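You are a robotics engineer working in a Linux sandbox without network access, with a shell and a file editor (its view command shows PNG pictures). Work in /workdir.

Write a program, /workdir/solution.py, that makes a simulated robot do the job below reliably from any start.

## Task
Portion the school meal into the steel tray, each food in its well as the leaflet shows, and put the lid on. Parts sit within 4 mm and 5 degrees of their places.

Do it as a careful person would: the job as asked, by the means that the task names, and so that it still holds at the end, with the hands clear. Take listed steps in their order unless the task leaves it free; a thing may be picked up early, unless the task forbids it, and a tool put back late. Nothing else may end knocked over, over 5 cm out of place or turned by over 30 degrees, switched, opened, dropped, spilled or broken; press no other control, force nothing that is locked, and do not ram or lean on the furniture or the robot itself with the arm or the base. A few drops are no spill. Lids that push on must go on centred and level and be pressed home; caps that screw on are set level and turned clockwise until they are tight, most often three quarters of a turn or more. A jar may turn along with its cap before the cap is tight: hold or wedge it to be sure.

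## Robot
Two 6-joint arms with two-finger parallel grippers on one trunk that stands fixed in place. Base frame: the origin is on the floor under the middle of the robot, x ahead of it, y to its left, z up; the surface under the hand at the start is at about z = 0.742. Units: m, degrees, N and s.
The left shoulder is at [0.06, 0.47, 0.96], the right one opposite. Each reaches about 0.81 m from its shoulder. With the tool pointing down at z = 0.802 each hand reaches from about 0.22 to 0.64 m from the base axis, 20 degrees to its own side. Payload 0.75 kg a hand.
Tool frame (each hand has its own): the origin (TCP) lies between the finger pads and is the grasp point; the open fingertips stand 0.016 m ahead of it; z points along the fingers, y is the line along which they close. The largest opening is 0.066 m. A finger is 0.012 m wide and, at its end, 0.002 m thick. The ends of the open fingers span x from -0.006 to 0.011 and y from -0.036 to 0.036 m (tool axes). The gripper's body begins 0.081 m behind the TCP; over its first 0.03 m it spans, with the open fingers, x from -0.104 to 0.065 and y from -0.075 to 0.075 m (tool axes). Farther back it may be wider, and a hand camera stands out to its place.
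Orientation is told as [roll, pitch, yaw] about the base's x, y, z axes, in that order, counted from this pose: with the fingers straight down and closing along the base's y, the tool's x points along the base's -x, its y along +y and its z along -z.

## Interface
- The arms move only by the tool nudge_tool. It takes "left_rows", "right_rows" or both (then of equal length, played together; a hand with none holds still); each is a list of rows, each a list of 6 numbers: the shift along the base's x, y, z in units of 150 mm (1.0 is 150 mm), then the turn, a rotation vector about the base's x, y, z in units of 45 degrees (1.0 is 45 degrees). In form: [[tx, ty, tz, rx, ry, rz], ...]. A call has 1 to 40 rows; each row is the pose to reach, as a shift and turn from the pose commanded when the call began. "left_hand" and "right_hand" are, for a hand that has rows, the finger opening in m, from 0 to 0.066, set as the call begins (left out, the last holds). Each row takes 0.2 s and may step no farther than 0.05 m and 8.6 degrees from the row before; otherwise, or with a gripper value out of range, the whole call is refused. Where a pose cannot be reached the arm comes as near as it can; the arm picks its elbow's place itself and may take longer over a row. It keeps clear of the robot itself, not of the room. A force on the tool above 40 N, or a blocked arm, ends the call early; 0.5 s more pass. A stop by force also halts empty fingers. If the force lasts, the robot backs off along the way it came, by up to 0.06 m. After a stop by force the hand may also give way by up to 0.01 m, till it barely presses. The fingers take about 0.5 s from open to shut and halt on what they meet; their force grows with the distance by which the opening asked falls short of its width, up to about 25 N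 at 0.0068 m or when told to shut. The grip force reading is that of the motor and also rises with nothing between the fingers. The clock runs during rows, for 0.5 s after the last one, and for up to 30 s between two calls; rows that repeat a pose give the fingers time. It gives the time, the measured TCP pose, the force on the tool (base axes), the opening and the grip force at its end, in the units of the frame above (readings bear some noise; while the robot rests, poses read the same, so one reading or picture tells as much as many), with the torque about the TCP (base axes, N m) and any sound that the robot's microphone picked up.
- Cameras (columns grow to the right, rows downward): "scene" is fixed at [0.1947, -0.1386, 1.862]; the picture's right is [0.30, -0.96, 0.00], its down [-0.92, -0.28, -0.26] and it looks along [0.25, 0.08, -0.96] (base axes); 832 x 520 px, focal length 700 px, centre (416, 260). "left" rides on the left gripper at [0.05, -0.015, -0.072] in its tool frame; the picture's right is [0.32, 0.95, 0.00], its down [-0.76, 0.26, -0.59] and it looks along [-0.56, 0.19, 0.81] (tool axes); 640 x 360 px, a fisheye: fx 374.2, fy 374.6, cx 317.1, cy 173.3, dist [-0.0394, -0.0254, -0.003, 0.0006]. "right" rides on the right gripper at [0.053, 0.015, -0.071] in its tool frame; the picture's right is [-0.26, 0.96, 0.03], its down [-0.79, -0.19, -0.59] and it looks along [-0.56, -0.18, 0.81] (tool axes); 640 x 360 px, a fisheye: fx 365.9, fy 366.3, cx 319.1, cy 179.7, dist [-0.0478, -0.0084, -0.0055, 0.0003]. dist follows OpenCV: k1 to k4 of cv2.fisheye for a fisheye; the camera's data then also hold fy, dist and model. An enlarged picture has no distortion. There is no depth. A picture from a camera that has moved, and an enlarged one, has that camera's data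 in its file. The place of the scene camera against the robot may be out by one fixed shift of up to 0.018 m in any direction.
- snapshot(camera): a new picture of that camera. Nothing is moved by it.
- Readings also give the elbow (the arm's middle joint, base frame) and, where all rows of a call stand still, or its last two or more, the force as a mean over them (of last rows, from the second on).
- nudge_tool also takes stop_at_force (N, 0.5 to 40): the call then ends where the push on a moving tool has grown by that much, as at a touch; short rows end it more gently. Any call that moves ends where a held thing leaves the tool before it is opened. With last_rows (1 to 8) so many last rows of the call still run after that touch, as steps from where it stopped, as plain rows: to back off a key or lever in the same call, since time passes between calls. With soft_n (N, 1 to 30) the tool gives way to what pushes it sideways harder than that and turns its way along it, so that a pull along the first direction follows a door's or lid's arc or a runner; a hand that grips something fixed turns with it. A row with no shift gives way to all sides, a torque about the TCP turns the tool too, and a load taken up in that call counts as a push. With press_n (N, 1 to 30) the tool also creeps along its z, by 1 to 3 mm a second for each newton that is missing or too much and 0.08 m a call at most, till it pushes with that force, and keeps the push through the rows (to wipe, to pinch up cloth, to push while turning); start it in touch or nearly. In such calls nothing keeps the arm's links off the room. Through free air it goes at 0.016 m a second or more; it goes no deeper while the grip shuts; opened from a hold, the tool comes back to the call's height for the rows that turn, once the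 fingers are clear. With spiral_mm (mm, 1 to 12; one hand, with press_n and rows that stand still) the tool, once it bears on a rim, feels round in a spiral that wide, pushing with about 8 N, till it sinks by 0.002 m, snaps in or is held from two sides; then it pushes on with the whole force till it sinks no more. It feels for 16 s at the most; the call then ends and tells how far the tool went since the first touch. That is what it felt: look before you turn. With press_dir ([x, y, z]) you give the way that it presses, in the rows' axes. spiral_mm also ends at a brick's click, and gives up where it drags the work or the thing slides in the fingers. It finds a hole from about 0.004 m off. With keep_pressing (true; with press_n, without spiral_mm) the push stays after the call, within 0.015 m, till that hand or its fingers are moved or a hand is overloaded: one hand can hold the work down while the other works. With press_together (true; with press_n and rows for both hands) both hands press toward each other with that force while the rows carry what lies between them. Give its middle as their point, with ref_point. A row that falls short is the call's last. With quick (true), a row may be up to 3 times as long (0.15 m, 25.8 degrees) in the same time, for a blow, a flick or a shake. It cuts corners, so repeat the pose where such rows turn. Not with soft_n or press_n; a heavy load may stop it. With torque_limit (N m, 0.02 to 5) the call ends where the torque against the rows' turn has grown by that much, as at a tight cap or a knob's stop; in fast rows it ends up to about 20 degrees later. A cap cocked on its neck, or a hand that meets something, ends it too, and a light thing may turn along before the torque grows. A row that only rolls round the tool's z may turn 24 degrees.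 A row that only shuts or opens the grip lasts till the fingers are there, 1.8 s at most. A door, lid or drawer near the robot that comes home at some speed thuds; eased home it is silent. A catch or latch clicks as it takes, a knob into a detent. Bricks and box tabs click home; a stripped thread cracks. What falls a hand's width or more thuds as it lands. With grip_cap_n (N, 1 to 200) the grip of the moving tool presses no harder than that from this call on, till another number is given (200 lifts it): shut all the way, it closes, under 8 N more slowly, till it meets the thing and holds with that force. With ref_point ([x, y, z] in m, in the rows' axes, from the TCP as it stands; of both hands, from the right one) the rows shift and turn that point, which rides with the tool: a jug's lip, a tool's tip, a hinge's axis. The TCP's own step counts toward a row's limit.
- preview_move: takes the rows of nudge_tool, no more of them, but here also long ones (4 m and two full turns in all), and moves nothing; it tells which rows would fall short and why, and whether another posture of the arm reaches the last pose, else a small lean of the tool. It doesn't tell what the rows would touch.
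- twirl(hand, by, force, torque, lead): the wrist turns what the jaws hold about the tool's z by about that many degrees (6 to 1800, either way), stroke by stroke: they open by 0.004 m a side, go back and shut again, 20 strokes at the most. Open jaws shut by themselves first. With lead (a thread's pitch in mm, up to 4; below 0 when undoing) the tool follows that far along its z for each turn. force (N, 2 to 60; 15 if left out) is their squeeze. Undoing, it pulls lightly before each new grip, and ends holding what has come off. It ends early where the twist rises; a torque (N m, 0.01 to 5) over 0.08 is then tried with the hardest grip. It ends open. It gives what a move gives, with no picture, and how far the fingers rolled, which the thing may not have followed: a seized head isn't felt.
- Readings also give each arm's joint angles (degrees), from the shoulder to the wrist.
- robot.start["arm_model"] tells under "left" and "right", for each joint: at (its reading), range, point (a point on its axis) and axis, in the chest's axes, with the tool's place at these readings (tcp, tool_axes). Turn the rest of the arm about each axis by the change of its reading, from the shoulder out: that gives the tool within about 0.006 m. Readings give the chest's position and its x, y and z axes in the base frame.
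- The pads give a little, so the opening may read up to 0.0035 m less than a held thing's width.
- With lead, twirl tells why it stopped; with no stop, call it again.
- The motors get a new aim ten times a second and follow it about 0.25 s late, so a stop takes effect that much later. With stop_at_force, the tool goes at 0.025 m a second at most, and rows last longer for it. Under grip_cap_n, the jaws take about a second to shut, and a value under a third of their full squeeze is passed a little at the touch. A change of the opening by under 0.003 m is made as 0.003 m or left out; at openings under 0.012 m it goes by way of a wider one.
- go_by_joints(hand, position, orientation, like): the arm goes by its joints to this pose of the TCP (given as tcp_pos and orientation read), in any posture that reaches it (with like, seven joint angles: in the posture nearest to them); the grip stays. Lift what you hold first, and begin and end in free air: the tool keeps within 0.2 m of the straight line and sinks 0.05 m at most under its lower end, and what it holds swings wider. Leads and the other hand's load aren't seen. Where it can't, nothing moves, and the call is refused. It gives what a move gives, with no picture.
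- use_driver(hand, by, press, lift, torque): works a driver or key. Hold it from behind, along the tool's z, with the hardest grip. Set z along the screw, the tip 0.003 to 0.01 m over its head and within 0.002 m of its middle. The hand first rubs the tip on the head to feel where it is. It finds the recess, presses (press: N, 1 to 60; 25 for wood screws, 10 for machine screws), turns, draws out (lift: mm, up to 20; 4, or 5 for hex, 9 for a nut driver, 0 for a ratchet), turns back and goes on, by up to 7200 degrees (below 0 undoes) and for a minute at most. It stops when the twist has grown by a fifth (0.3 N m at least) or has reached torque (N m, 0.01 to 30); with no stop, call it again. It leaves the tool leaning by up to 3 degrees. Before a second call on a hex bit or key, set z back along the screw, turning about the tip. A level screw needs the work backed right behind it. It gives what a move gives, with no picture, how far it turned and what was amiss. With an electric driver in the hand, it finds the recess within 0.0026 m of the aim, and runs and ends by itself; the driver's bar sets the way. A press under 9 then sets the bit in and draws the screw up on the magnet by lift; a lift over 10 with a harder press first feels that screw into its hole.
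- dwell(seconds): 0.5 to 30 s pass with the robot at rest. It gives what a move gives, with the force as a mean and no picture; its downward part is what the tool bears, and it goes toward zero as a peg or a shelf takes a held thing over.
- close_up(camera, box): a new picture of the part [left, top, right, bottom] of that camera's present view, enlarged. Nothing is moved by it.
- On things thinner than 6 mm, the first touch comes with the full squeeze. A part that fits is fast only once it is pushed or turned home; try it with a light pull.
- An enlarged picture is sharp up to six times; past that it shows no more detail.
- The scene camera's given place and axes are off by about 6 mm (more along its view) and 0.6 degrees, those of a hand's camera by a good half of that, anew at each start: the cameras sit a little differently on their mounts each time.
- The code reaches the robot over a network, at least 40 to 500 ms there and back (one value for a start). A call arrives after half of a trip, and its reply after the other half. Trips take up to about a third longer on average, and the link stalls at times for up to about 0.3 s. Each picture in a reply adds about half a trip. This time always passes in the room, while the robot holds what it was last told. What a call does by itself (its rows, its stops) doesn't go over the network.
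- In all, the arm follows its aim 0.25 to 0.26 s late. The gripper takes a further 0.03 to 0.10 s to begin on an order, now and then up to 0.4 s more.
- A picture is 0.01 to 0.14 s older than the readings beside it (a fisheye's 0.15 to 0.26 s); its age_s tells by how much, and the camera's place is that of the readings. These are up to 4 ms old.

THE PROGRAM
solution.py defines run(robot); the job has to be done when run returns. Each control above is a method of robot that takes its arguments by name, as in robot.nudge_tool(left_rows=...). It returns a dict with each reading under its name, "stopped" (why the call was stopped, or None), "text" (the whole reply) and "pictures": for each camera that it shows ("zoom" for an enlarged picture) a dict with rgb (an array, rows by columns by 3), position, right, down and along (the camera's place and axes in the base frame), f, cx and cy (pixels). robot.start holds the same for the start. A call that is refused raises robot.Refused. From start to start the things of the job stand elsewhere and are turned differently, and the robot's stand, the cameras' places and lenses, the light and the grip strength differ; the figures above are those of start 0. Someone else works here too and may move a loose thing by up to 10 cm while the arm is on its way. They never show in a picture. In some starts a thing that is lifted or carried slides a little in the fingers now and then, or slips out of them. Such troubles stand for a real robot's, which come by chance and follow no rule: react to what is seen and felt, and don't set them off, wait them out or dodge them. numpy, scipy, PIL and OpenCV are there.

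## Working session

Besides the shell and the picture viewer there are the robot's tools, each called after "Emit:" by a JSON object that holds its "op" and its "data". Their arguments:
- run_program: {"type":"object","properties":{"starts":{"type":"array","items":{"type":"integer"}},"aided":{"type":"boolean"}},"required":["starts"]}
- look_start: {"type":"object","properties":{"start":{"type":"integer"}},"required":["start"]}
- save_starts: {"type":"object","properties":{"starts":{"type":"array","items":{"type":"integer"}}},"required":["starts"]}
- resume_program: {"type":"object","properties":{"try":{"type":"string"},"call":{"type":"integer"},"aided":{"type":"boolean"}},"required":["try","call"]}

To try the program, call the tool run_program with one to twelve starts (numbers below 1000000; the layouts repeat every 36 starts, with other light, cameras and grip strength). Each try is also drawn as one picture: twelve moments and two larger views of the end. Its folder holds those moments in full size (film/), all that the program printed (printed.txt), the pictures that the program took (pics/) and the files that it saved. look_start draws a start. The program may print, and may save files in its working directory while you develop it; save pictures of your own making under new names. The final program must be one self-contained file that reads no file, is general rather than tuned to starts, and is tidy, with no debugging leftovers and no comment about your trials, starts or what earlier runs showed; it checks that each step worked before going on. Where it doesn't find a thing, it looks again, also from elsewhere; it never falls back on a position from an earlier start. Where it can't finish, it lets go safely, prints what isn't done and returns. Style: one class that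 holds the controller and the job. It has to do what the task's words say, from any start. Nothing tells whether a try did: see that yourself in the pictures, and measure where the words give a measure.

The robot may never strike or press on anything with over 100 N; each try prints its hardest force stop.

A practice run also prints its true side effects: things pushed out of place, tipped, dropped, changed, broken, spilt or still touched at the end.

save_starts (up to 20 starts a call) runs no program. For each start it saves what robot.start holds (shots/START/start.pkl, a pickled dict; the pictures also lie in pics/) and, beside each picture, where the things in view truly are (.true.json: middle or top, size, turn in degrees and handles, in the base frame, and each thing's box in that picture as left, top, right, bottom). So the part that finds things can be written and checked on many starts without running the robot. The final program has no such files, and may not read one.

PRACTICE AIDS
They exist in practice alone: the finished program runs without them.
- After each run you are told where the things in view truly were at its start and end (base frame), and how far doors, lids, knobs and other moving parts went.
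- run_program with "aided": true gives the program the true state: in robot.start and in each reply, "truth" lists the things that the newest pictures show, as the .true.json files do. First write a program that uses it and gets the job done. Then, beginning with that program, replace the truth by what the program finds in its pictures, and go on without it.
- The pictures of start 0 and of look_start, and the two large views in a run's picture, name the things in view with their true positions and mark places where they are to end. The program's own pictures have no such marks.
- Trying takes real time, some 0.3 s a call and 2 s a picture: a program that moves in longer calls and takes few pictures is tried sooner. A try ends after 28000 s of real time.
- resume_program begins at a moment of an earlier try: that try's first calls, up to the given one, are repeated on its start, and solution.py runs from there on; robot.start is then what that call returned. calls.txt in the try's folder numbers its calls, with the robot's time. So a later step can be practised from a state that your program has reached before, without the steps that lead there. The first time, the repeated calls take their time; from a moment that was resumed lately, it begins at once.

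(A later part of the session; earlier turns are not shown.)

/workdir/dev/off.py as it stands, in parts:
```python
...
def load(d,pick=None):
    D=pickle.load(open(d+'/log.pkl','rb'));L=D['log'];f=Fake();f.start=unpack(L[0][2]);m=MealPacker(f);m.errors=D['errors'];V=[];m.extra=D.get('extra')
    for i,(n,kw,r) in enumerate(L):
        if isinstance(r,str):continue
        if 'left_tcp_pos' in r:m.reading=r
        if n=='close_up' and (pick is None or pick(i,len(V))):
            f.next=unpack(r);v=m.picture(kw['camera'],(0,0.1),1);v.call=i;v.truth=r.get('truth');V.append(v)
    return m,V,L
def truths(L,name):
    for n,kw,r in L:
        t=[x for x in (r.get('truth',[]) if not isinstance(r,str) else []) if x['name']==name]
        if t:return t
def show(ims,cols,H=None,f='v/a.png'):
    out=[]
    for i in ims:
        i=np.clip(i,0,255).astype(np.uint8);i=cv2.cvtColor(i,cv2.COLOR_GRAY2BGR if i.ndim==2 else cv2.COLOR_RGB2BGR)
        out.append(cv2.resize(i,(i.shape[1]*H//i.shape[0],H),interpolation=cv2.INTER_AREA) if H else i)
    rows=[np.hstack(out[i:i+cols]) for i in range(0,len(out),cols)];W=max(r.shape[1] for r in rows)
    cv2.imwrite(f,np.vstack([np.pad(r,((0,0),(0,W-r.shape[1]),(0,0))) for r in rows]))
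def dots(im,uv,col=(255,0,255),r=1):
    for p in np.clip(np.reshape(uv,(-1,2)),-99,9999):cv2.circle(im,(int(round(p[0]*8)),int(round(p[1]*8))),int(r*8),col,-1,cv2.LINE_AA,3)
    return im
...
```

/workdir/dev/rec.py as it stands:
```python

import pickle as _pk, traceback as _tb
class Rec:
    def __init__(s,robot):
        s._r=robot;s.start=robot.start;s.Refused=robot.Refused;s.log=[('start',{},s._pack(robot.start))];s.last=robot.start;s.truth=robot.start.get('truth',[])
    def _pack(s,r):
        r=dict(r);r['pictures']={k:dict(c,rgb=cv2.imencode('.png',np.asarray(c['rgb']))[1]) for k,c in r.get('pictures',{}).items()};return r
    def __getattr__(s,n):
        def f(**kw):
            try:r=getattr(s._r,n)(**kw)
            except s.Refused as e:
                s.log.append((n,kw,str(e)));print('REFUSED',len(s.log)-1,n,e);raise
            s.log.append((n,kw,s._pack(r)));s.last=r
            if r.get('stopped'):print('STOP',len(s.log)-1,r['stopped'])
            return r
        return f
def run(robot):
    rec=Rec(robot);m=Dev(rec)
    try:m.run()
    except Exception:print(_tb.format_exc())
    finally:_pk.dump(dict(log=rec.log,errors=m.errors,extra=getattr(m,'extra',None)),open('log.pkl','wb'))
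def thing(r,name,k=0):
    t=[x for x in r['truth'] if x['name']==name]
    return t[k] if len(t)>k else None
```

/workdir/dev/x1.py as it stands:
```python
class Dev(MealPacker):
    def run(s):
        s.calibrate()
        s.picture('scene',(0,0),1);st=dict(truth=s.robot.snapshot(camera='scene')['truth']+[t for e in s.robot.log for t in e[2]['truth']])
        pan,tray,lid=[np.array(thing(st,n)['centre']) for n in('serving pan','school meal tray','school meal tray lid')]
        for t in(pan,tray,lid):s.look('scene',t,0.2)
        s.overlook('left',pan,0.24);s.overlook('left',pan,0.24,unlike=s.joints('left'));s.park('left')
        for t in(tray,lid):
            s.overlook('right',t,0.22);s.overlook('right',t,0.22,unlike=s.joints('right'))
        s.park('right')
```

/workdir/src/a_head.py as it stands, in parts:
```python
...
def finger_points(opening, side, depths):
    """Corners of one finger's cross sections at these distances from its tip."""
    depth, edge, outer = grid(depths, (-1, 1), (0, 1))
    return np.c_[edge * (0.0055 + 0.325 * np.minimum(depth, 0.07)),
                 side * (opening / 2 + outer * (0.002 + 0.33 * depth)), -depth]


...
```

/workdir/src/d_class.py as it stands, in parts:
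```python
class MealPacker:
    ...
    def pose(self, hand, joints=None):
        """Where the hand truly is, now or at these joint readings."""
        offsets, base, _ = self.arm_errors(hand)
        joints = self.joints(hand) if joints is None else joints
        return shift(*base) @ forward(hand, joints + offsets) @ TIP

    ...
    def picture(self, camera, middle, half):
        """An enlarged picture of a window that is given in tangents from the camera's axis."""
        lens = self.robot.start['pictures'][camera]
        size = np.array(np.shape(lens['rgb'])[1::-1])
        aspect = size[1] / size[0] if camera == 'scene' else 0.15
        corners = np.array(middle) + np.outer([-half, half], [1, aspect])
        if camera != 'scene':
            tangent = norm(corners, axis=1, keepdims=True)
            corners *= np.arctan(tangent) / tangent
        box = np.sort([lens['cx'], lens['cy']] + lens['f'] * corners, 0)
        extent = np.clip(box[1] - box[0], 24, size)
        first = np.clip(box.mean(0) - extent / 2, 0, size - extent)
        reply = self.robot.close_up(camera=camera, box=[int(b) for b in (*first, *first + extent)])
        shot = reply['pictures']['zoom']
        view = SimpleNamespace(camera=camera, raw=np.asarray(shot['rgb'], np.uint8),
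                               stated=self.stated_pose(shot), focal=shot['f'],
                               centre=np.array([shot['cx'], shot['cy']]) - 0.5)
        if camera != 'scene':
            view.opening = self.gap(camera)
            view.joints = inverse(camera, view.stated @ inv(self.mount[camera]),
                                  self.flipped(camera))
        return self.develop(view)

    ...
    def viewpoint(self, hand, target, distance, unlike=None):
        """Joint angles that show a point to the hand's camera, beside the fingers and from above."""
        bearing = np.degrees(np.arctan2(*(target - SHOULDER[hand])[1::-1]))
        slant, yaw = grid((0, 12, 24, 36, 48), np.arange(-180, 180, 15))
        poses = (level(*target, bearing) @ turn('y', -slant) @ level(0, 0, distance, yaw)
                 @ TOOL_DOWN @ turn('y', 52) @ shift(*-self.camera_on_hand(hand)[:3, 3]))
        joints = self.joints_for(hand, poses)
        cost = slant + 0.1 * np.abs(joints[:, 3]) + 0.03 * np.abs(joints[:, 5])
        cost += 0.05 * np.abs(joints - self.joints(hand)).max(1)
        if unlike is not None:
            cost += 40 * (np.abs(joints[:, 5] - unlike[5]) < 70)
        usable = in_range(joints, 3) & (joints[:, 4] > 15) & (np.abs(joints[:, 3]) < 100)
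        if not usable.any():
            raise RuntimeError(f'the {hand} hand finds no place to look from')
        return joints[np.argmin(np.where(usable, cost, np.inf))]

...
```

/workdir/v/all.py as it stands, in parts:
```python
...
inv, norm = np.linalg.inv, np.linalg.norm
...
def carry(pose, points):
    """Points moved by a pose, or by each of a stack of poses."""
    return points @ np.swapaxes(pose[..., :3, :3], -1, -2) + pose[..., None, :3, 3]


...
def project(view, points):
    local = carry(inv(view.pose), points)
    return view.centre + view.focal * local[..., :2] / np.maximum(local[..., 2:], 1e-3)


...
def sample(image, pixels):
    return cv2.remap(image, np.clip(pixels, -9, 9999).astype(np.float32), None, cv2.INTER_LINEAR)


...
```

View /workdir/v/a.png

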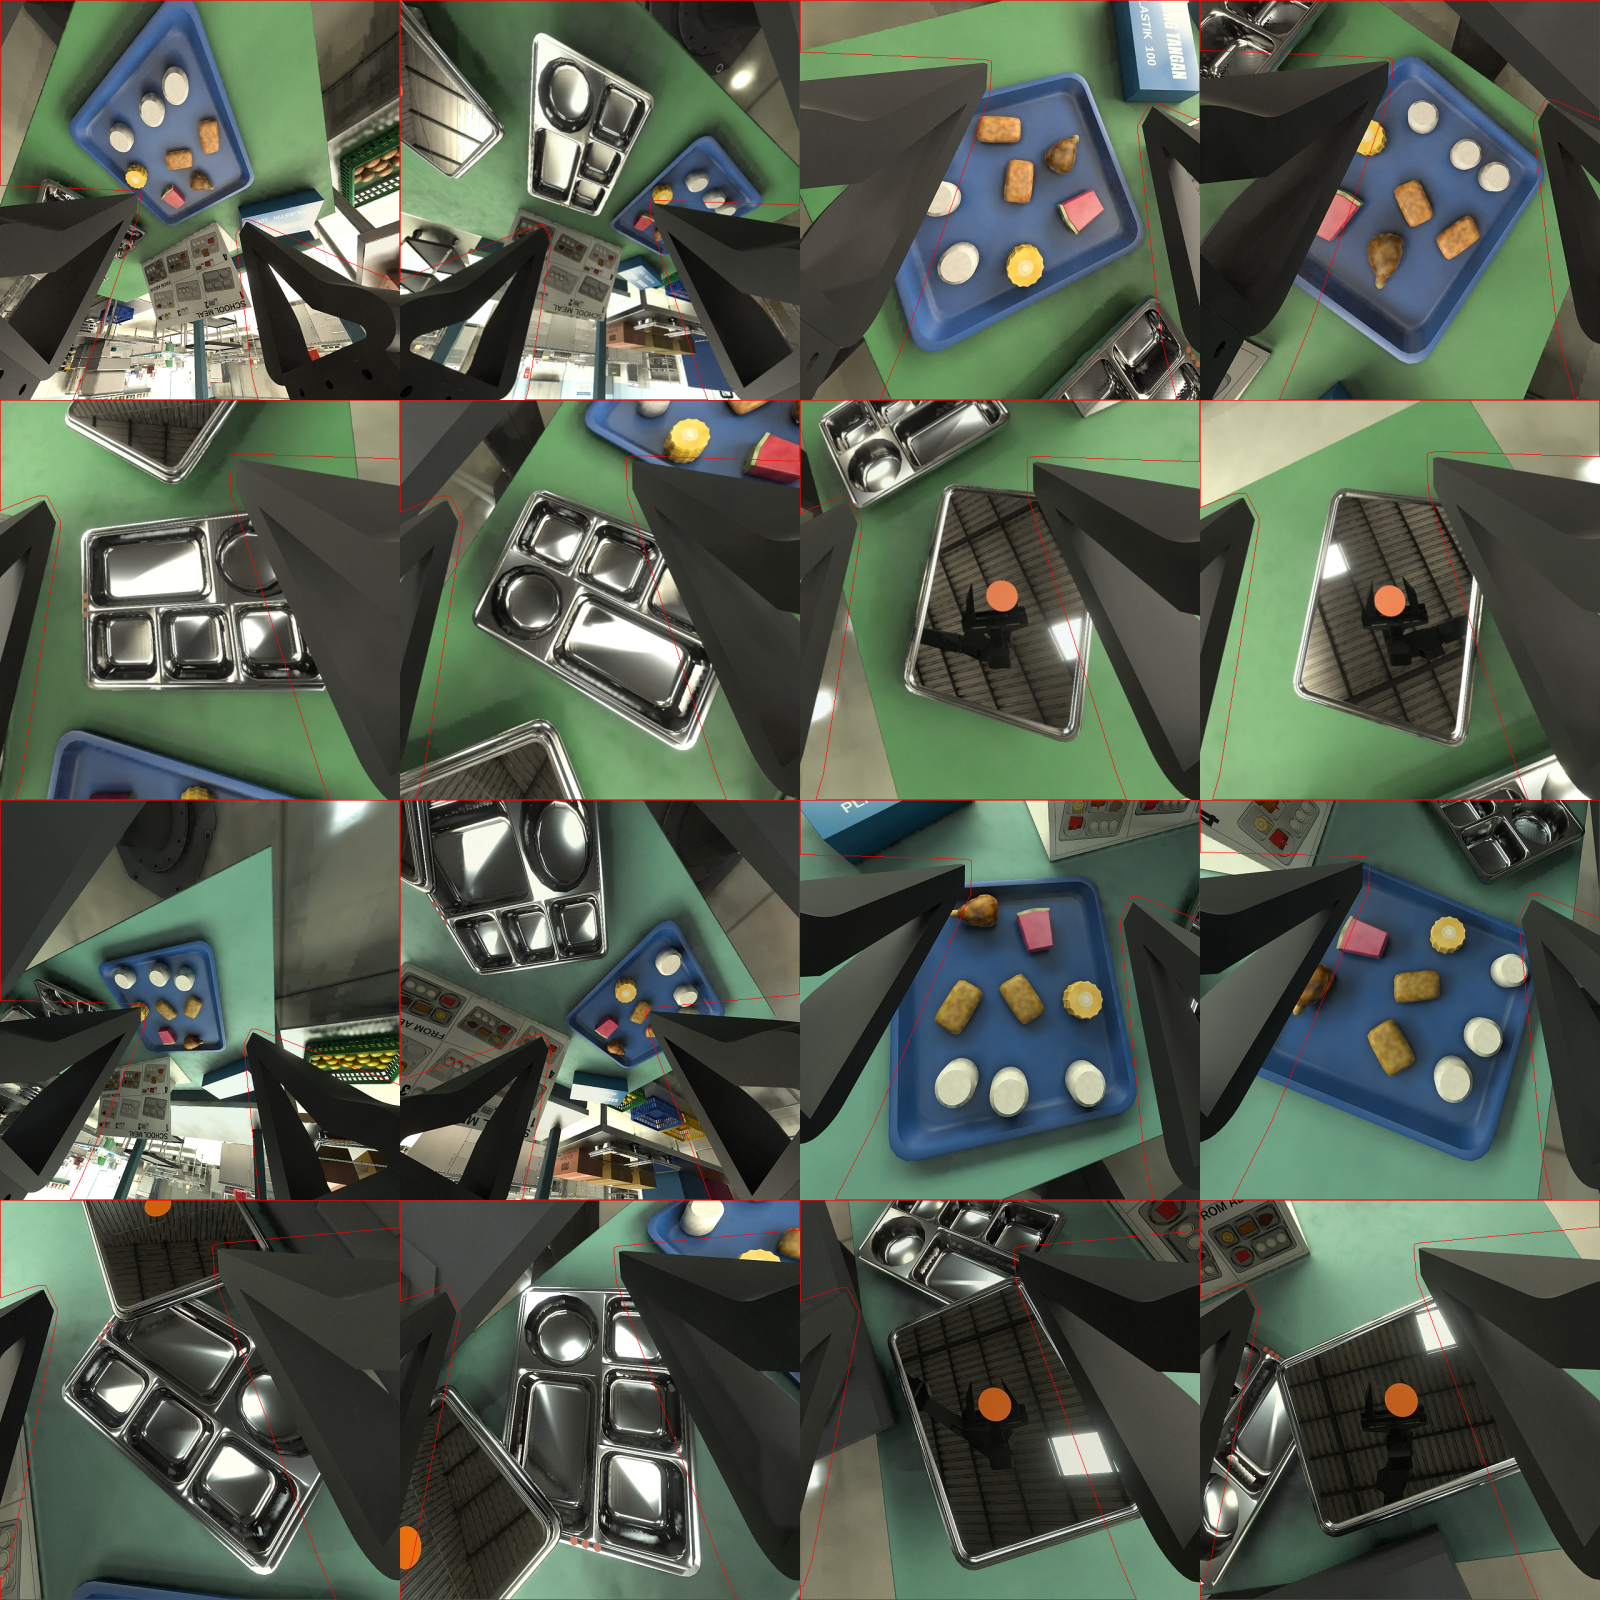

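```bash
cd /workdir && sed -i "s/TOOL_DOWN @ turn('y', 52)/TOOL_DOWN @ turn('y', 6)/; s/if camera == 'scene' else 0.15/if camera == 'scene' else 0.02/" src/d_class.py && cat > dev/t2.py <<'EOF'
from off import *
m,V,L=load('runs/015_start41');T=[]
for h,side in(('left',1),('left',-1),('right',-1),('right',1)):
    ims=[]
    for v in V[4:24]:
        if v.camera!=h:continue
        d,x=np.meshgrid(np.arange(-.005,.085,.0002),np.arange(.035,-.035,-.0002))
        ims.append(sample(v.rgb,project(v,carry(v.hand_pose,np.stack([x,x*0+side*.033,-d],-1)))))
    im=np.sort(ims,0)[-2]*1.6
    im[25::50]=im[25::50]*.5+[120,0,0];im[:,25::50]=im[:,25::50]*.5+[120,0,0];T.append(im)
show(T,2,600)
EOF
python dev/t2.py
```

```text
(no output)
```

View /workdir/v/a.png

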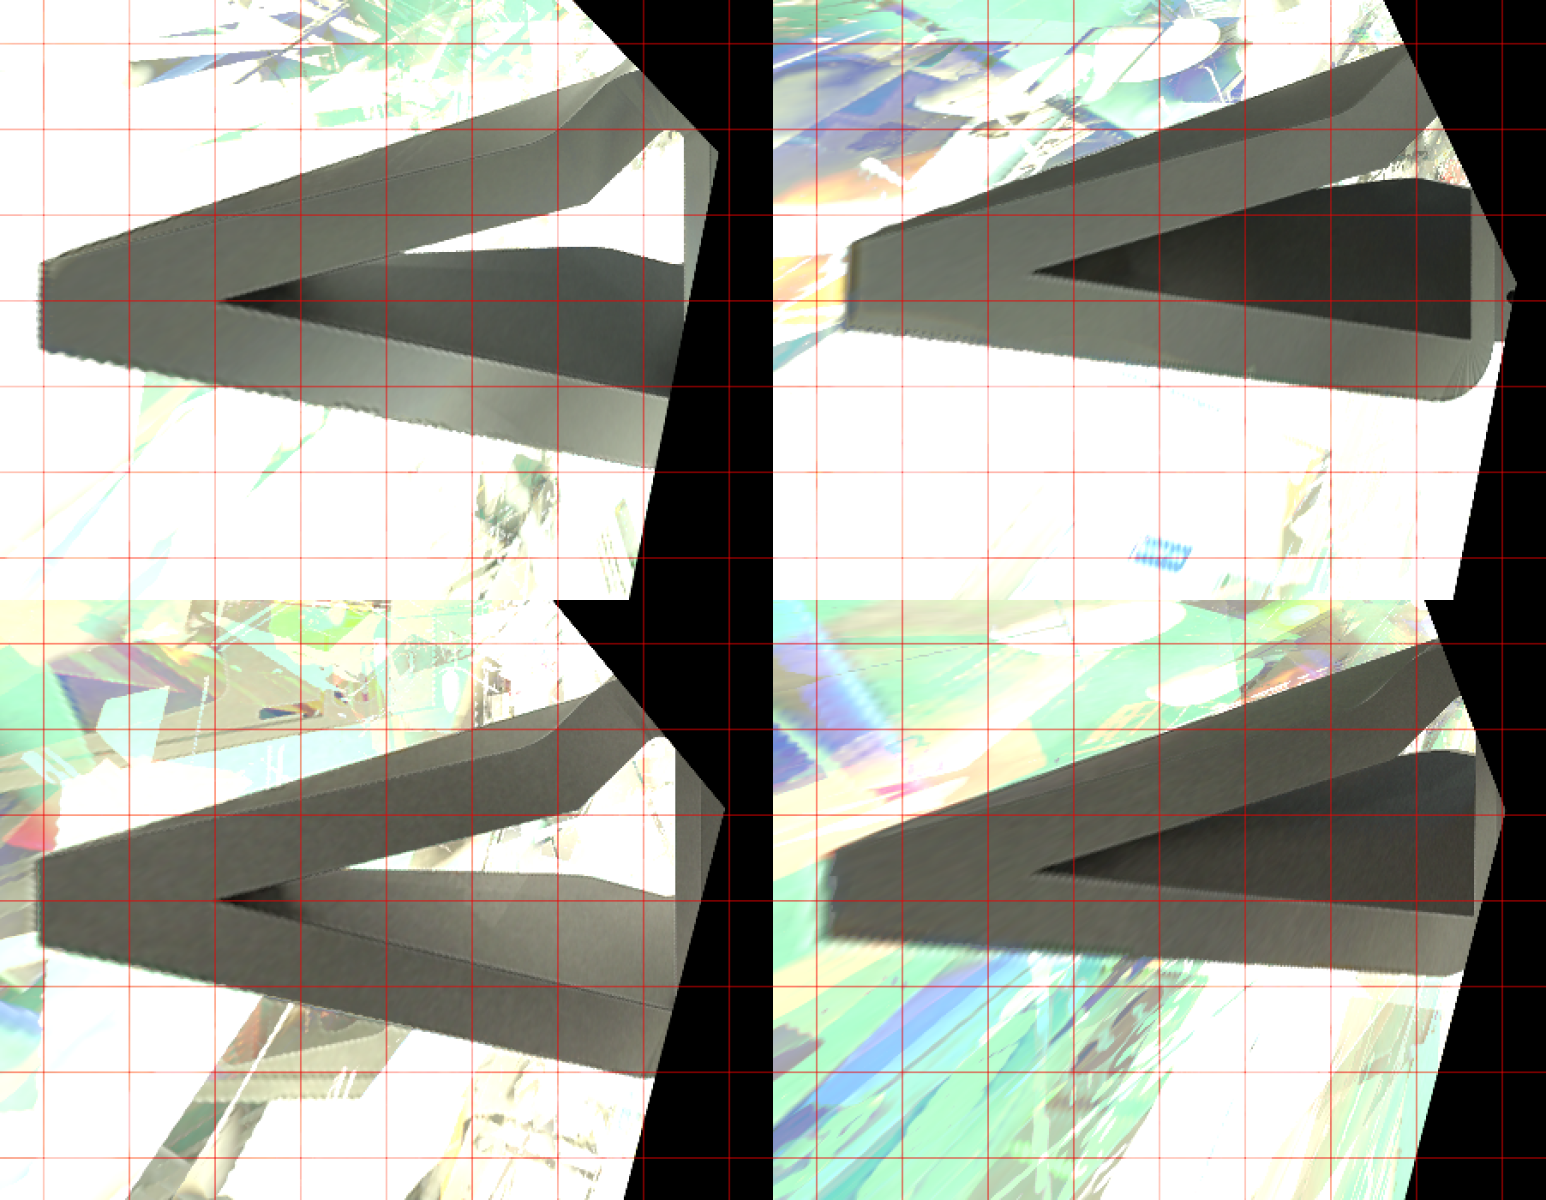

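```bash
cd /workdir && python - <<'EOF'
s=open('src/a_head.py').read()
s=s.replace("""np.c_[edge * (0.0055 + 0.325 * np.minimum(depth, 0.07)),
                 side * (opening / 2 + outer * (0.002 + 0.33 * depth)), -depth]""","""np.c_[edge * (0.0052 + 0.24 * depth) - 0.04 * depth,
                 side * (opening / 2 + 0.04 * depth + outer * (0.002 + 0.29 * depth)), -depth]""")
open('src/a_head.py','w').write(s)
EOF
cat src/*.py dev/x1.py dev/rec.py > solution.py
```

```text
(no output)
```

Emit:
{"op": "run_program", "data": {"starts": [43,47,51,52,53,58,61,62,65,68,74,86], "aided": true}}

```text
start 43: the program ran to its end; ended at 143 s after 69 calls; force stops 0; side effects: none; picture: runs/016_start43/film.png
truly, at the start (base frame, m): school meal tray middle [0.517, -0.205, 0.758], turned 134.0 degrees; rice round middle [0.392, 0.268, 0.757], turned 95.0 degrees; rice round middle [0.386, 0.187, 0.757], turned 119.0 degrees; rice round middle [0.41, 0.104, 0.757], turned 135.0 degrees; tempeh block middle [0.464, 0.235, 0.747], turned -176.0 degrees; tempeh block middle [0.502, 0.184, 0.747], turned -166.0 degrees; fried drumstick middle [0.591, 0.227, 0.754], turned -39.0 degrees; corn cob piece middle [0.47, 0.09, 0.756], turned -12.0 degrees; watermelon piece middle [0.564, 0.121, 0.75], turned -81.0 degrees; school meal tray lid middle [0.514, -0.45, 0.79], turned 151.0 degrees; serving pan middle [0.489, 0.175, 0.745], turned -87.0 degrees
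truly, at the end (base frame, m): school meal tray middle [0.517, -0.205, 0.758], turned 134.0 degrees; rice round middle [0.392, 0.268, 0.757], turned 95.0 degrees; rice round middle [0.386, 0.187, 0.757], turned 119.0 degrees; rice round middle [0.41, 0.104, 0.757], turned 135.0 degrees; tempeh block middle [0.464, 0.235, 0.747], turned -176.0 degrees; tempeh block middle [0.502, 0.184, 0.747], turned -166.0 degrees; fried drumstick middle [0.591, 0.227, 0.754], turned -39.0 degrees; corn cob piece middle [0.47, 0.09, 0.756], turned -12.0 degrees; watermelon piece middle [0.564, 0.121, 0.75], turned -81.0 degrees; school meal tray lid middle [0.514, -0.45, 0.79], turned 151.0 degrees

start 47: the program ran to its end; ended at 139 s after 69 calls; force stops 0; side effects: none; picture: runs/016_start47/film.png
truly, at the start (base frame, m): school meal tray middle [0.421, -0.13, 0.768], turned 14.0 degrees; rice round middle [0.301, 0.311, 0.768], turned -155.0 degrees; rice round middle [0.356, 0.151, 0.768], turned -146.0 degrees; rice round middle [0.425, 0.17, 0.768], turned -136.0 degrees; tempeh block middle [0.39, 0.338, 0.758], turned -178.0 degrees; tempeh block middle [0.409, 0.262, 0.758], turned 22.0 degrees; fried drumstick middle [0.52, 0.304, 0.764], turned -179.0 degrees; corn cob piece middle [0.328, 0.237, 0.767], turned -167.0 degrees; watermelon piece middle [0.515, 0.211, 0.761], turned 21.0 degrees; school meal tray lid middle [0.534, -0.438, 0.8], turned 179.0 degrees; serving pan middle [0.424, 0.239, 0.757], turned -79.0 degrees; serving glove box middle [0.736, 0.315, 0.797], turned -48.0 degrees
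truly, at the end (base frame, m): school meal tray middle [0.421, -0.13, 0.768], turned 14.0 degrees; rice round middle [0.301, 0.311, 0.768], turned -155.0 degrees; rice round middle [0.356, 0.151, 0.768], turned -146.0 degrees; rice round middle [0.425, 0.17, 0.768], turned -136.0 degrees; tempeh block middle [0.39, 0.338, 0.758], turned -178.0 degrees; tempeh block middle [0.409, 0.262, 0.758], turned 22.0 degrees; fried drumstick middle [0.52, 0.304, 0.764], turned -179.0 degrees; corn cob piece middle [0.328, 0.237, 0.767], turned -167.0 degrees; watermelon piece middle [0.515, 0.211, 0.761], turned 21.0 degrees; school meal tray lid middle [0.534, -0.438, 0.8], turned 179.0 degrees

start 51: the program ran to its end; ended at 139 s after 69 calls; force stops 0; side effects: none; picture: runs/016_start51/film.png
truly, at the start (base frame, m): school meal tray middle [0.578, -0.147, 0.768], turned 148.0 degrees; rice round middle [0.528, 0.197, 0.768], turned -156.0 degrees; rice round middle [0.393, 0.185, 0.768], turned -161.0 degrees; rice round middle [0.373, 0.26, 0.768], turned -40.0 degrees; tempeh block middle [0.451, 0.311, 0.757], turned 152.0 degrees; tempeh block middle [0.468, 0.248, 0.757], turned 20.0 degrees; fried drumstick middle [0.588, 0.243, 0.764], turned 21.0 degrees; corn cob piece middle [0.447, 0.121, 0.767], turned 22.0 degrees; watermelon piece middle [0.532, 0.321, 0.761], turned 1.0 degrees; school meal tray lid middle [0.571, -0.427, 0.802], turned -62.0 degrees; serving pan middle [0.488, 0.245, 0.755], turned -52.0 degrees
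truly, at the end (base frame, m): school meal tray middle [0.578, -0.147, 0.768], turned 148.0 degrees; rice round middle [0.528, 0.197, 0.768], turned -156.0 degrees; rice round middle [0.393, 0.185, 0.768], turned -161.0 degrees; rice round middle [0.373, 0.26, 0.768], turned -40.0 degrees; tempeh block middle [0.451, 0.311, 0.757], turned 152.0 degrees; tempeh block middle [0.468, 0.248, 0.757], turned 20.0 degrees; fried drumstick middle [0.588, 0.243, 0.764], turned 21.0 degrees; corn cob piece middle [0.447, 0.121, 0.767], turned 22.0 degrees; watermelon piece middle [0.532, 0.321, 0.761], turned 1.0 degrees; school meal tray lid middle [0.571, -0.427, 0.802], turned -62.0 degrees

start 52: the program ran to its end; ended at 171 s after 69 calls; force stops 0; side effects: none; picture: runs/016_start52/film.png
truly, at the start (base frame, m): school meal tray middle [0.574, -0.24, 0.756], turned -59.0 degrees; rice round middle [0.44, 0.201, 0.756], turned -100.0 degrees; rice round middle [0.418, 0.147, 0.756], turned 130.0 degrees; rice round middle [0.45, 0.03, 0.756], turned 116.0 degrees; tempeh block middle [0.499, 0.234, 0.746], turned -29.0 degrees; tempeh block middle [0.537, 0.152, 0.746], turned -50.0 degrees; fried drumstick middle [0.609, 0.081, 0.753], turned -64.0 degrees; corn cob piece middle [0.526, 0.069, 0.755], turned -37.0 degrees; watermelon piece middle [0.612, 0.213, 0.749], turned 176.0 degrees; school meal tray lid middle [0.601, -0.466, 0.788], turned -10.0 degrees; serving pan middle [0.526, 0.139, 0.745], turned -85.0 degrees
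truly, at the end (base frame, m): school meal tray middle [0.574, -0.24, 0.756], turned -59.0 degrees; rice round middle [0.44, 0.201, 0.756], turned -100.0 degrees; rice round middle [0.418, 0.147, 0.756], turned 130.0 degrees; rice round middle [0.45, 0.03, 0.756], turned 116.0 degrees; tempeh block middle [0.499, 0.234, 0.746], turned -29.0 degrees; tempeh block middle [0.537, 0.152, 0.746], turned -50.0 degrees; fried drumstick middle [0.609, 0.081, 0.753], turned -64.0 degrees; corn cob piece middle [0.526, 0.069, 0.755], turned -37.0 degrees; watermelon piece middle [0.612, 0.213, 0.749], turned 176.0 degrees; school meal tray lid middle [0.601, -0.466, 0.788], turned -10.0 degrees

start 53: the program ran to its end; ended at 141 s after 69 calls; force stops 0; side effects: none; picture: runs/016_start53/film.png
truly, at the start (base frame, m): school meal tray middle [0.397, -0.131, 0.753], turned -9.0 degrees; rice round middle [0.451, 0.296, 0.752], turned 152.0 degrees; rice round middle [0.453, 0.232, 0.752], turned -84.0 degrees; rice round middle [0.427, 0.145, 0.752], turned -154.0 degrees; tempeh block middle [0.557, 0.308, 0.742], turned 60.0 degrees; tempeh block middle [0.537, 0.232, 0.742], turned 29.0 degrees; fried drumstick middle [0.627, 0.173, 0.749], turned 155.0 degrees; corn cob piece middle [0.534, 0.124, 0.751], turned -121.0 degrees; watermelon piece middle [0.619, 0.247, 0.746], turned 102.0 degrees; school meal tray lid middle [0.391, -0.387, 0.785], turned 89.0 degrees; serving pan middle [0.539, 0.216, 0.741], turned -100.0 degrees; lid stand middle [0.377, -0.38, 0.757], turned -106.0 degrees
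truly, at the end (base frame, m): school meal tray middle [0.397, -0.131, 0.753], turned -9.0 degrees; rice round middle [0.451, 0.296, 0.752], turned 152.0 degrees; rice round middle [0.453, 0.232, 0.752], turned -84.0 degrees; rice round middle [0.427, 0.145, 0.752], turned -154.0 degrees; tempeh block middle [0.557, 0.308, 0.742], turned 60.0 degrees; tempeh block middle [0.537, 0.232, 0.742], turned 29.0 degrees; fried drumstick middle [0.627, 0.173, 0.749], turned 155.0 degrees; corn cob piece middle [0.534, 0.124, 0.751], turned -121.0 degrees; watermelon piece middle [0.619, 0.247, 0.746], turned 102.0 degrees; school meal tray lid middle [0.391, -0.387, 0.785], turned 89.0 degrees

start 58: the program ran to its end; ended at 162 s after 69 calls; force stops 0; side effects: none; picture: runs/016_start58/film.png
truly, at the start (base frame, m): school meal tray middle [0.479, -0.237, 0.772], turned -74.0 degrees; rice round middle [0.31, 0.208, 0.772], turned 122.0 degrees; rice round middle [0.335, 0.153, 0.772], turned -167.0 degrees; rice round middle [0.314, 0.055, 0.772], turned 142.0 degrees; tempeh block middle [0.398, 0.247, 0.762], turned -40.0 degrees; tempeh block middle [0.398, 0.176, 0.762], turned 108.0 degrees; fried drumstick middle [0.489, 0.197, 0.769], turned -32.0 degrees; corn cob piece middle [0.389, 0.082, 0.771], turned -58.0 degrees; watermelon piece middle [0.488, 0.129, 0.765], turned 5.0 degrees; school meal tray lid middle [0.514, -0.441, 0.805], turned 175.0 degrees; serving pan middle [0.408, 0.156, 0.761], turned -86.0 degrees; serving glove box middle [0.754, 0.306, 0.779], turned -73.0 degrees
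truly, at the end (base frame, m): school meal tray middle [0.479, -0.237, 0.772], turned -74.0 degrees; rice round middle [0.31, 0.208, 0.772], turned 122.0 degrees; rice round middle [0.335, 0.153, 0.772], turned -167.0 degrees; rice round middle [0.314, 0.055, 0.772], turned 142.0 degrees; tempeh block middle [0.398, 0.247, 0.762], turned -40.0 degrees; tempeh block middle [0.398, 0.176, 0.762], turned 108.0 degrees; fried drumstick middle [0.489, 0.197, 0.769], turned -32.0 degrees; corn cob piece middle [0.389, 0.082, 0.771], turned -58.0 degrees; watermelon piece middle [0.488, 0.129, 0.765], turned 5.0 degrees; school meal tray lid middle [0.514, -0.441, 0.805], turned 175.0 degrees

start 61: the program ran to its end; ended at 147 s after 69 calls; force stops 0; side effects: none; picture: runs/016_start61/film.png
truly, at the start (base frame, m): school meal tray middle [0.371, -0.256, 0.771], turned 144.0 degrees; rice round middle [0.383, 0.153, 0.771], turned 67.0 degrees; rice round middle [0.363, 0.083, 0.771], turned -66.0 degrees; rice round middle [0.359, 0.02, 0.771], turned -50.0 degrees; tempeh block middle [0.487, 0.156, 0.761], turned -53.0 degrees; tempeh block middle [0.439, 0.072, 0.761], turned 157.0 degrees; fried drumstick middle [0.553, -0.024, 0.768], turned 164.0 degrees; corn cob piece middle [0.43, -0.001, 0.77], turned -148.0 degrees; watermelon piece middle [0.574, 0.118, 0.765], turned -114.0 degrees; school meal tray lid middle [0.312, -0.535, 0.803], turned 168.0 degrees; serving pan middle [0.463, 0.068, 0.76], turned -103.0 degrees; serving glove box middle [0.78, 0.135, 0.781], turned -61.0 degrees
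truly, at the end (base frame, m): school meal tray middle [0.371, -0.256, 0.771], turned 144.0 degrees; rice round middle [0.383, 0.153, 0.771], turned 67.0 degrees; rice round middle [0.363, 0.083, 0.771], turned -66.0 degrees; rice round middle [0.359, 0.02, 0.771], turned -50.0 degrees; tempeh block middle [0.487, 0.156, 0.761], turned -53.0 degrees; tempeh block middle [0.439, 0.072, 0.761], turned 157.0 degrees; fried drumstick middle [0.553, -0.024, 0.768], turned 164.0 degrees; corn cob piece middle [0.43, -0.001, 0.77], turned -148.0 degrees; watermelon piece middle [0.574, 0.118, 0.765], turned -114.0 degrees; school meal tray lid middle [0.312, -0.535, 0.803], turned 168.0 degrees

start 62: the program ran to its end; ended at 159 s after 69 calls; force stops 0; side effects: none; picture: runs/016_start62/film.png
truly, at the start (base frame, m): school meal tray middle [0.546, -0.199, 0.769], turned 3.0 degrees; rice round middle [0.43, 0.292, 0.769], turned 155.0 degrees; rice round middle [0.518, 0.142, 0.769], turned -67.0 degrees; rice round middle [0.454, 0.112, 0.769], turned -99.0 degrees; tempeh block middle [0.505, 0.306, 0.758], turned 108.0 degrees; tempeh block middle [0.539, 0.228, 0.758], turned -65.0 degrees; fried drumstick middle [0.61, 0.186, 0.765], turned 99.0 degrees; corn cob piece middle [0.426, 0.215, 0.768], turned 150.0 degrees; watermelon piece middle [0.597, 0.296, 0.762], turned -131.0 degrees; school meal tray lid middle [0.537, -0.472, 0.801], turned 100.0 degrees; serving pan middle [0.525, 0.233, 0.757], turned -80.0 degrees
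truly, at the end (base frame, m): school meal tray middle [0.546, -0.199, 0.769], turned 3.0 degrees; rice round middle [0.43, 0.292, 0.769], turned 155.0 degrees; rice round middle [0.518, 0.142, 0.769], turned -67.0 degrees; rice round middle [0.454, 0.112, 0.769], turned -99.0 degrees; tempeh block middle [0.505, 0.306, 0.758], turned 108.0 degrees; tempeh block middle [0.539, 0.228, 0.758], turned -65.0 degrees; fried drumstick middle [0.61, 0.186, 0.765], turned 99.0 degrees; corn cob piece middle [0.426, 0.215, 0.768], turned 150.0 degrees; watermelon piece middle [0.597, 0.296, 0.762], turned -131.0 degrees; school meal tray lid middle [0.537, -0.472, 0.801], turned 100.0 degrees

start 65: the program ran to its end; ended at 150 s after 69 calls; force stops 0; side effects: none; picture: runs/016_start65/film.png
truly, at the start (base frame, m): school meal tray middle [0.575, -0.215, 0.767], turned 80.0 degrees; rice round middle [0.418, 0.26, 0.767], turned -102.0 degrees; rice round middle [0.431, 0.192, 0.767], turned -155.0 degrees; rice round middle [0.454, 0.08, 0.767], turned -135.0 degrees; tempeh block middle [0.505, 0.284, 0.757], turned -8.0 degrees; tempeh block middle [0.526, 0.179, 0.757], turned 41.0 degrees; fried drumstick middle [0.622, 0.274, 0.763], turned 118.0 degrees; corn cob piece middle [0.527, 0.103, 0.766], turned -179.0 degrees; watermelon piece middle [0.628, 0.135, 0.76], turned 104.0 degrees; school meal tray lid middle [0.609, -0.426, 0.799], turned -102.0 degrees; serving pan middle [0.531, 0.185, 0.756], turned -82.0 degrees
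truly, at the end (base frame, m): school meal tray middle [0.575, -0.215, 0.767], turned 80.0 degrees; rice round middle [0.418, 0.26, 0.767], turned -102.0 degrees; rice round middle [0.431, 0.192, 0.767], turned -155.0 degrees; rice round middle [0.454, 0.08, 0.767], turned -135.0 degrees; tempeh block middle [0.505, 0.284, 0.757], turned -8.0 degrees; tempeh block middle [0.526, 0.179, 0.757], turned 41.0 degrees; fried drumstick middle [0.622, 0.274, 0.763], turned 118.0 degrees; corn cob piece middle [0.527, 0.103, 0.766], turned -179.0 degrees; watermelon piece middle [0.628, 0.135, 0.76], turned 104.0 degrees; school meal tray lid middle [0.609, -0.426, 0.799], turned -102.0 degrees

start 68: the program ran to its end; ended at 166 s after 69 calls; force stops 0; side effects: none; picture: runs/016_start68/film.png
truly, at the start (base frame, m): school meal tray middle [0.426, -0.216, 0.767], turned 105.0 degrees; rice round middle [0.377, 0.285, 0.767], turned 47.0 degrees; rice round middle [0.371, 0.187, 0.767], turned -53.0 degrees; rice round middle [0.364, 0.089, 0.767], turned -44.0 degrees; tempeh block middle [0.48, 0.264, 0.757], turned 20.0 degrees; tempeh block middle [0.465, 0.148, 0.757], turned 180.0 degrees; fried drumstick middle [0.559, 0.195, 0.764], turned 0.0 degrees; corn cob piece middle [0.43, 0.09, 0.766], turned 144.0 degrees; watermelon piece middle [0.565, 0.077, 0.761], turned -151.0 degrees; school meal tray lid middle [0.386, -0.426, 0.8], turned -102.0 degrees; serving pan middle [0.473, 0.167, 0.756], turned -103.0 degrees
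truly, at the end (base frame, m): school meal tray middle [0.426, -0.216, 0.767], turned 105.0 degrees; rice round middle [0.377, 0.285, 0.767], turned 47.0 degrees; rice round middle [0.371, 0.187, 0.767], turned -53.0 degrees; rice round middle [0.364, 0.089, 0.767], turned -44.0 degrees; tempeh block middle [0.48, 0.264, 0.757], turned 20.0 degrees; tempeh block middle [0.465, 0.148, 0.757], turned 180.0 degrees; fried drumstick middle [0.559, 0.195, 0.764], turned 0.0 degrees; corn cob piece middle [0.43, 0.09, 0.766], turned 144.0 degrees; watermelon piece middle [0.565, 0.077, 0.761], turned -151.0 degrees; school meal tray lid middle [0.386, -0.426, 0.8], turned -102.0 degrees

start 74: the program ran to its end; ended at 172 s after 69 calls; force stops 0; side effects: none; picture: runs/016_start74/film.png
truly, at the start (base frame, m): school meal tray middle [0.593, -0.12, 0.768], turned -64.0 degrees; rice round middle [0.362, 0.231, 0.769], turned -65.0 degrees; rice round middle [0.351, 0.123, 0.769], turned -179.0 degrees; rice round middle [0.377, 0.051, 0.769], turned -37.0 degrees; tempeh block middle [0.437, 0.239, 0.759], turned -47.0 degrees; tempeh block middle [0.449, 0.168, 0.759], turned 152.0 degrees; fried drumstick middle [0.589, 0.154, 0.765], turned 119.0 degrees; corn cob piece middle [0.492, 0.113, 0.768], turned 27.0 degrees; watermelon piece middle [0.527, 0.262, 0.762], turned 177.0 degrees; school meal tray lid middle [0.741, -0.439, 0.799], turned -24.0 degrees; serving pan middle [0.468, 0.173, 0.758], turned -73.0 degrees
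truly, at the end (base frame, m): school meal tray middle [0.593, -0.12, 0.768], turned -64.0 degrees; rice round middle [0.362, 0.231, 0.769], turned -65.0 degrees; rice round middle [0.351, 0.123, 0.769], turned -179.0 degrees; rice round middle [0.377, 0.051, 0.769], turned -37.0 degrees; tempeh block middle [0.437, 0.239, 0.759], turned -47.0 degrees; tempeh block middle [0.449, 0.168, 0.759], turned 152.0 degrees; fried drumstick middle [0.589, 0.154, 0.765], turned 119.0 degrees; corn cob piece middle [0.492, 0.113, 0.768], turned 27.0 degrees; watermelon piece middle [0.527, 0.262, 0.762], turned 177.0 degrees; school meal tray lid middle [0.741, -0.439, 0.799], turned -24.0 degrees

start 86: the program ran to its end; ended at 147 s after 69 calls; force stops 0; side effects: none; picture: runs/016_start86/film.png
truly, at the start (base frame, m): school meal tray middle [0.675, -0.159, 0.761], turned -113.0 degrees; rice round middle [0.3, 0.173, 0.761], turned -146.0 degrees; rice round middle [0.367, 0.084, 0.761], turned -120.0 degrees; rice round middle [0.401, 0.007, 0.761], turned -169.0 degrees; tempeh block middle [0.386, 0.229, 0.751], turned 66.0 degrees; tempeh block middle [0.448, 0.139, 0.751], turned -36.0 degrees; fried drumstick middle [0.494, 0.261, 0.758], turned 161.0 degrees; corn cob piece middle [0.467, 0.068, 0.76], turned 175.0 degrees; watermelon piece middle [0.56, 0.138, 0.755], turned 32.0 degrees; school meal tray lid middle [0.753, -0.369, 0.794], turned -38.0 degrees; serving pan middle [0.428, 0.145, 0.75], turned -56.0 degrees
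truly, at the end (base frame, m): school meal tray middle [0.675, -0.159, 0.761], turned -113.0 degrees; rice round middle [0.3, 0.173, 0.761], turned -146.0 degrees; rice round middle [0.367, 0.084, 0.761], turned -120.0 degrees; rice round middle [0.401, 0.007, 0.761], turned -169.0 degrees; tempeh block middle [0.386, 0.229, 0.751], turned 66.0 degrees; tempeh block middle [0.448, 0.139, 0.751], turned -36.0 degrees; fried drumstick middle [0.494, 0.261, 0.758], turned 161.0 degrees; corn cob piece middle [0.467, 0.068, 0.76], turned 175.0 degrees; watermelon piece middle [0.56, 0.138, 0.755], turned 32.0 degrees; school meal tray lid middle [0.753, -0.369, 0.794], turned -38.0 degrees
```

```bash
cd /workdir; cat > dev/t1.py <<'EOF'
from off import *
T=[]
for d in sys.argv[1:]:
    m,V,L=load(d)
    T+=[V[24].rgb,V[-6].rgb,V[-4].rgb]
show(T,6,260)
EOF
python dev/t1.py runs/016*
```

```text
(no output)
```

View /workdir/v/a.png

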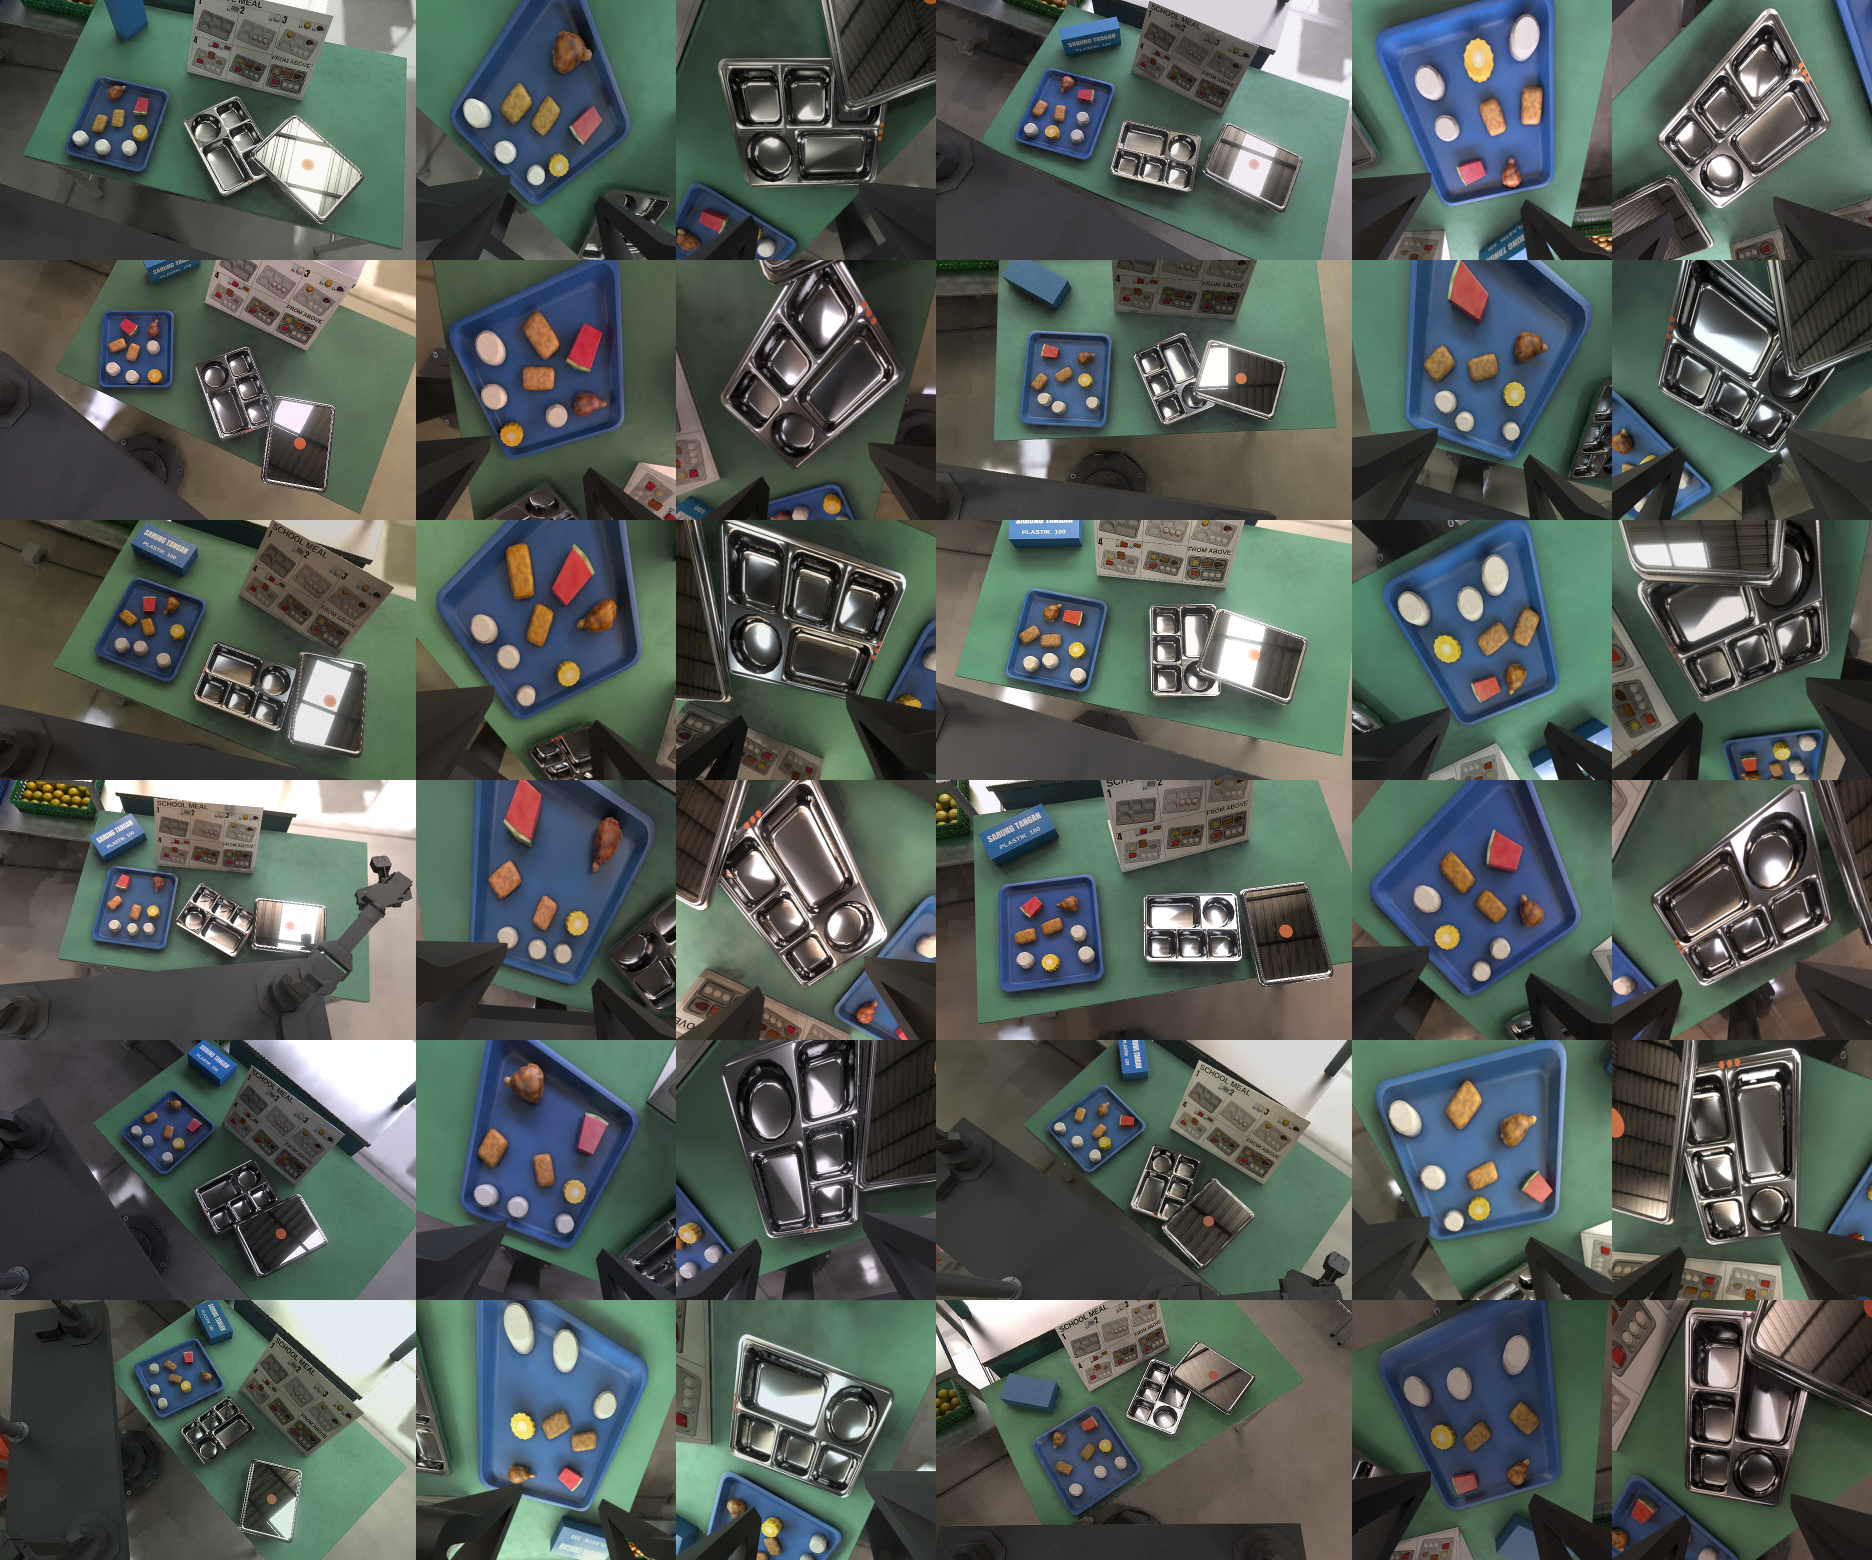

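```bash
cd /workdir; cat > dev/t3.py <<'EOF'
from off import *
T=[cv2.imread(f'runs/011_start28/pics/{n}_zoom.png')[::-1,::-1,::-1][120:520,120:520] for n in('020','024','029','034')]
for d in('runs/016_start86','runs/016_start61'):
  m,V,L=load(d)
  for name in('rice round','corn cob piece','tempeh block','fried drumstick'):
    c=np.array(truths(L,name)[0]['centre']);v=V[11]
    z=c-v.pose[:3,3];z/=norm(z);x=np.cross(z,[0,0,1]);x/=norm(x);y=np.cross(z,x)
    a,b=np.meshgrid(*[np.linspace(-.045,.045,400)]*2)
    T.append(sample(v.rgb,project(v,c+a[...,None]*x+b[...,None]*y)))
show(T,6,300)
EOF
python dev/t3.py
```

```text
(no output)
```

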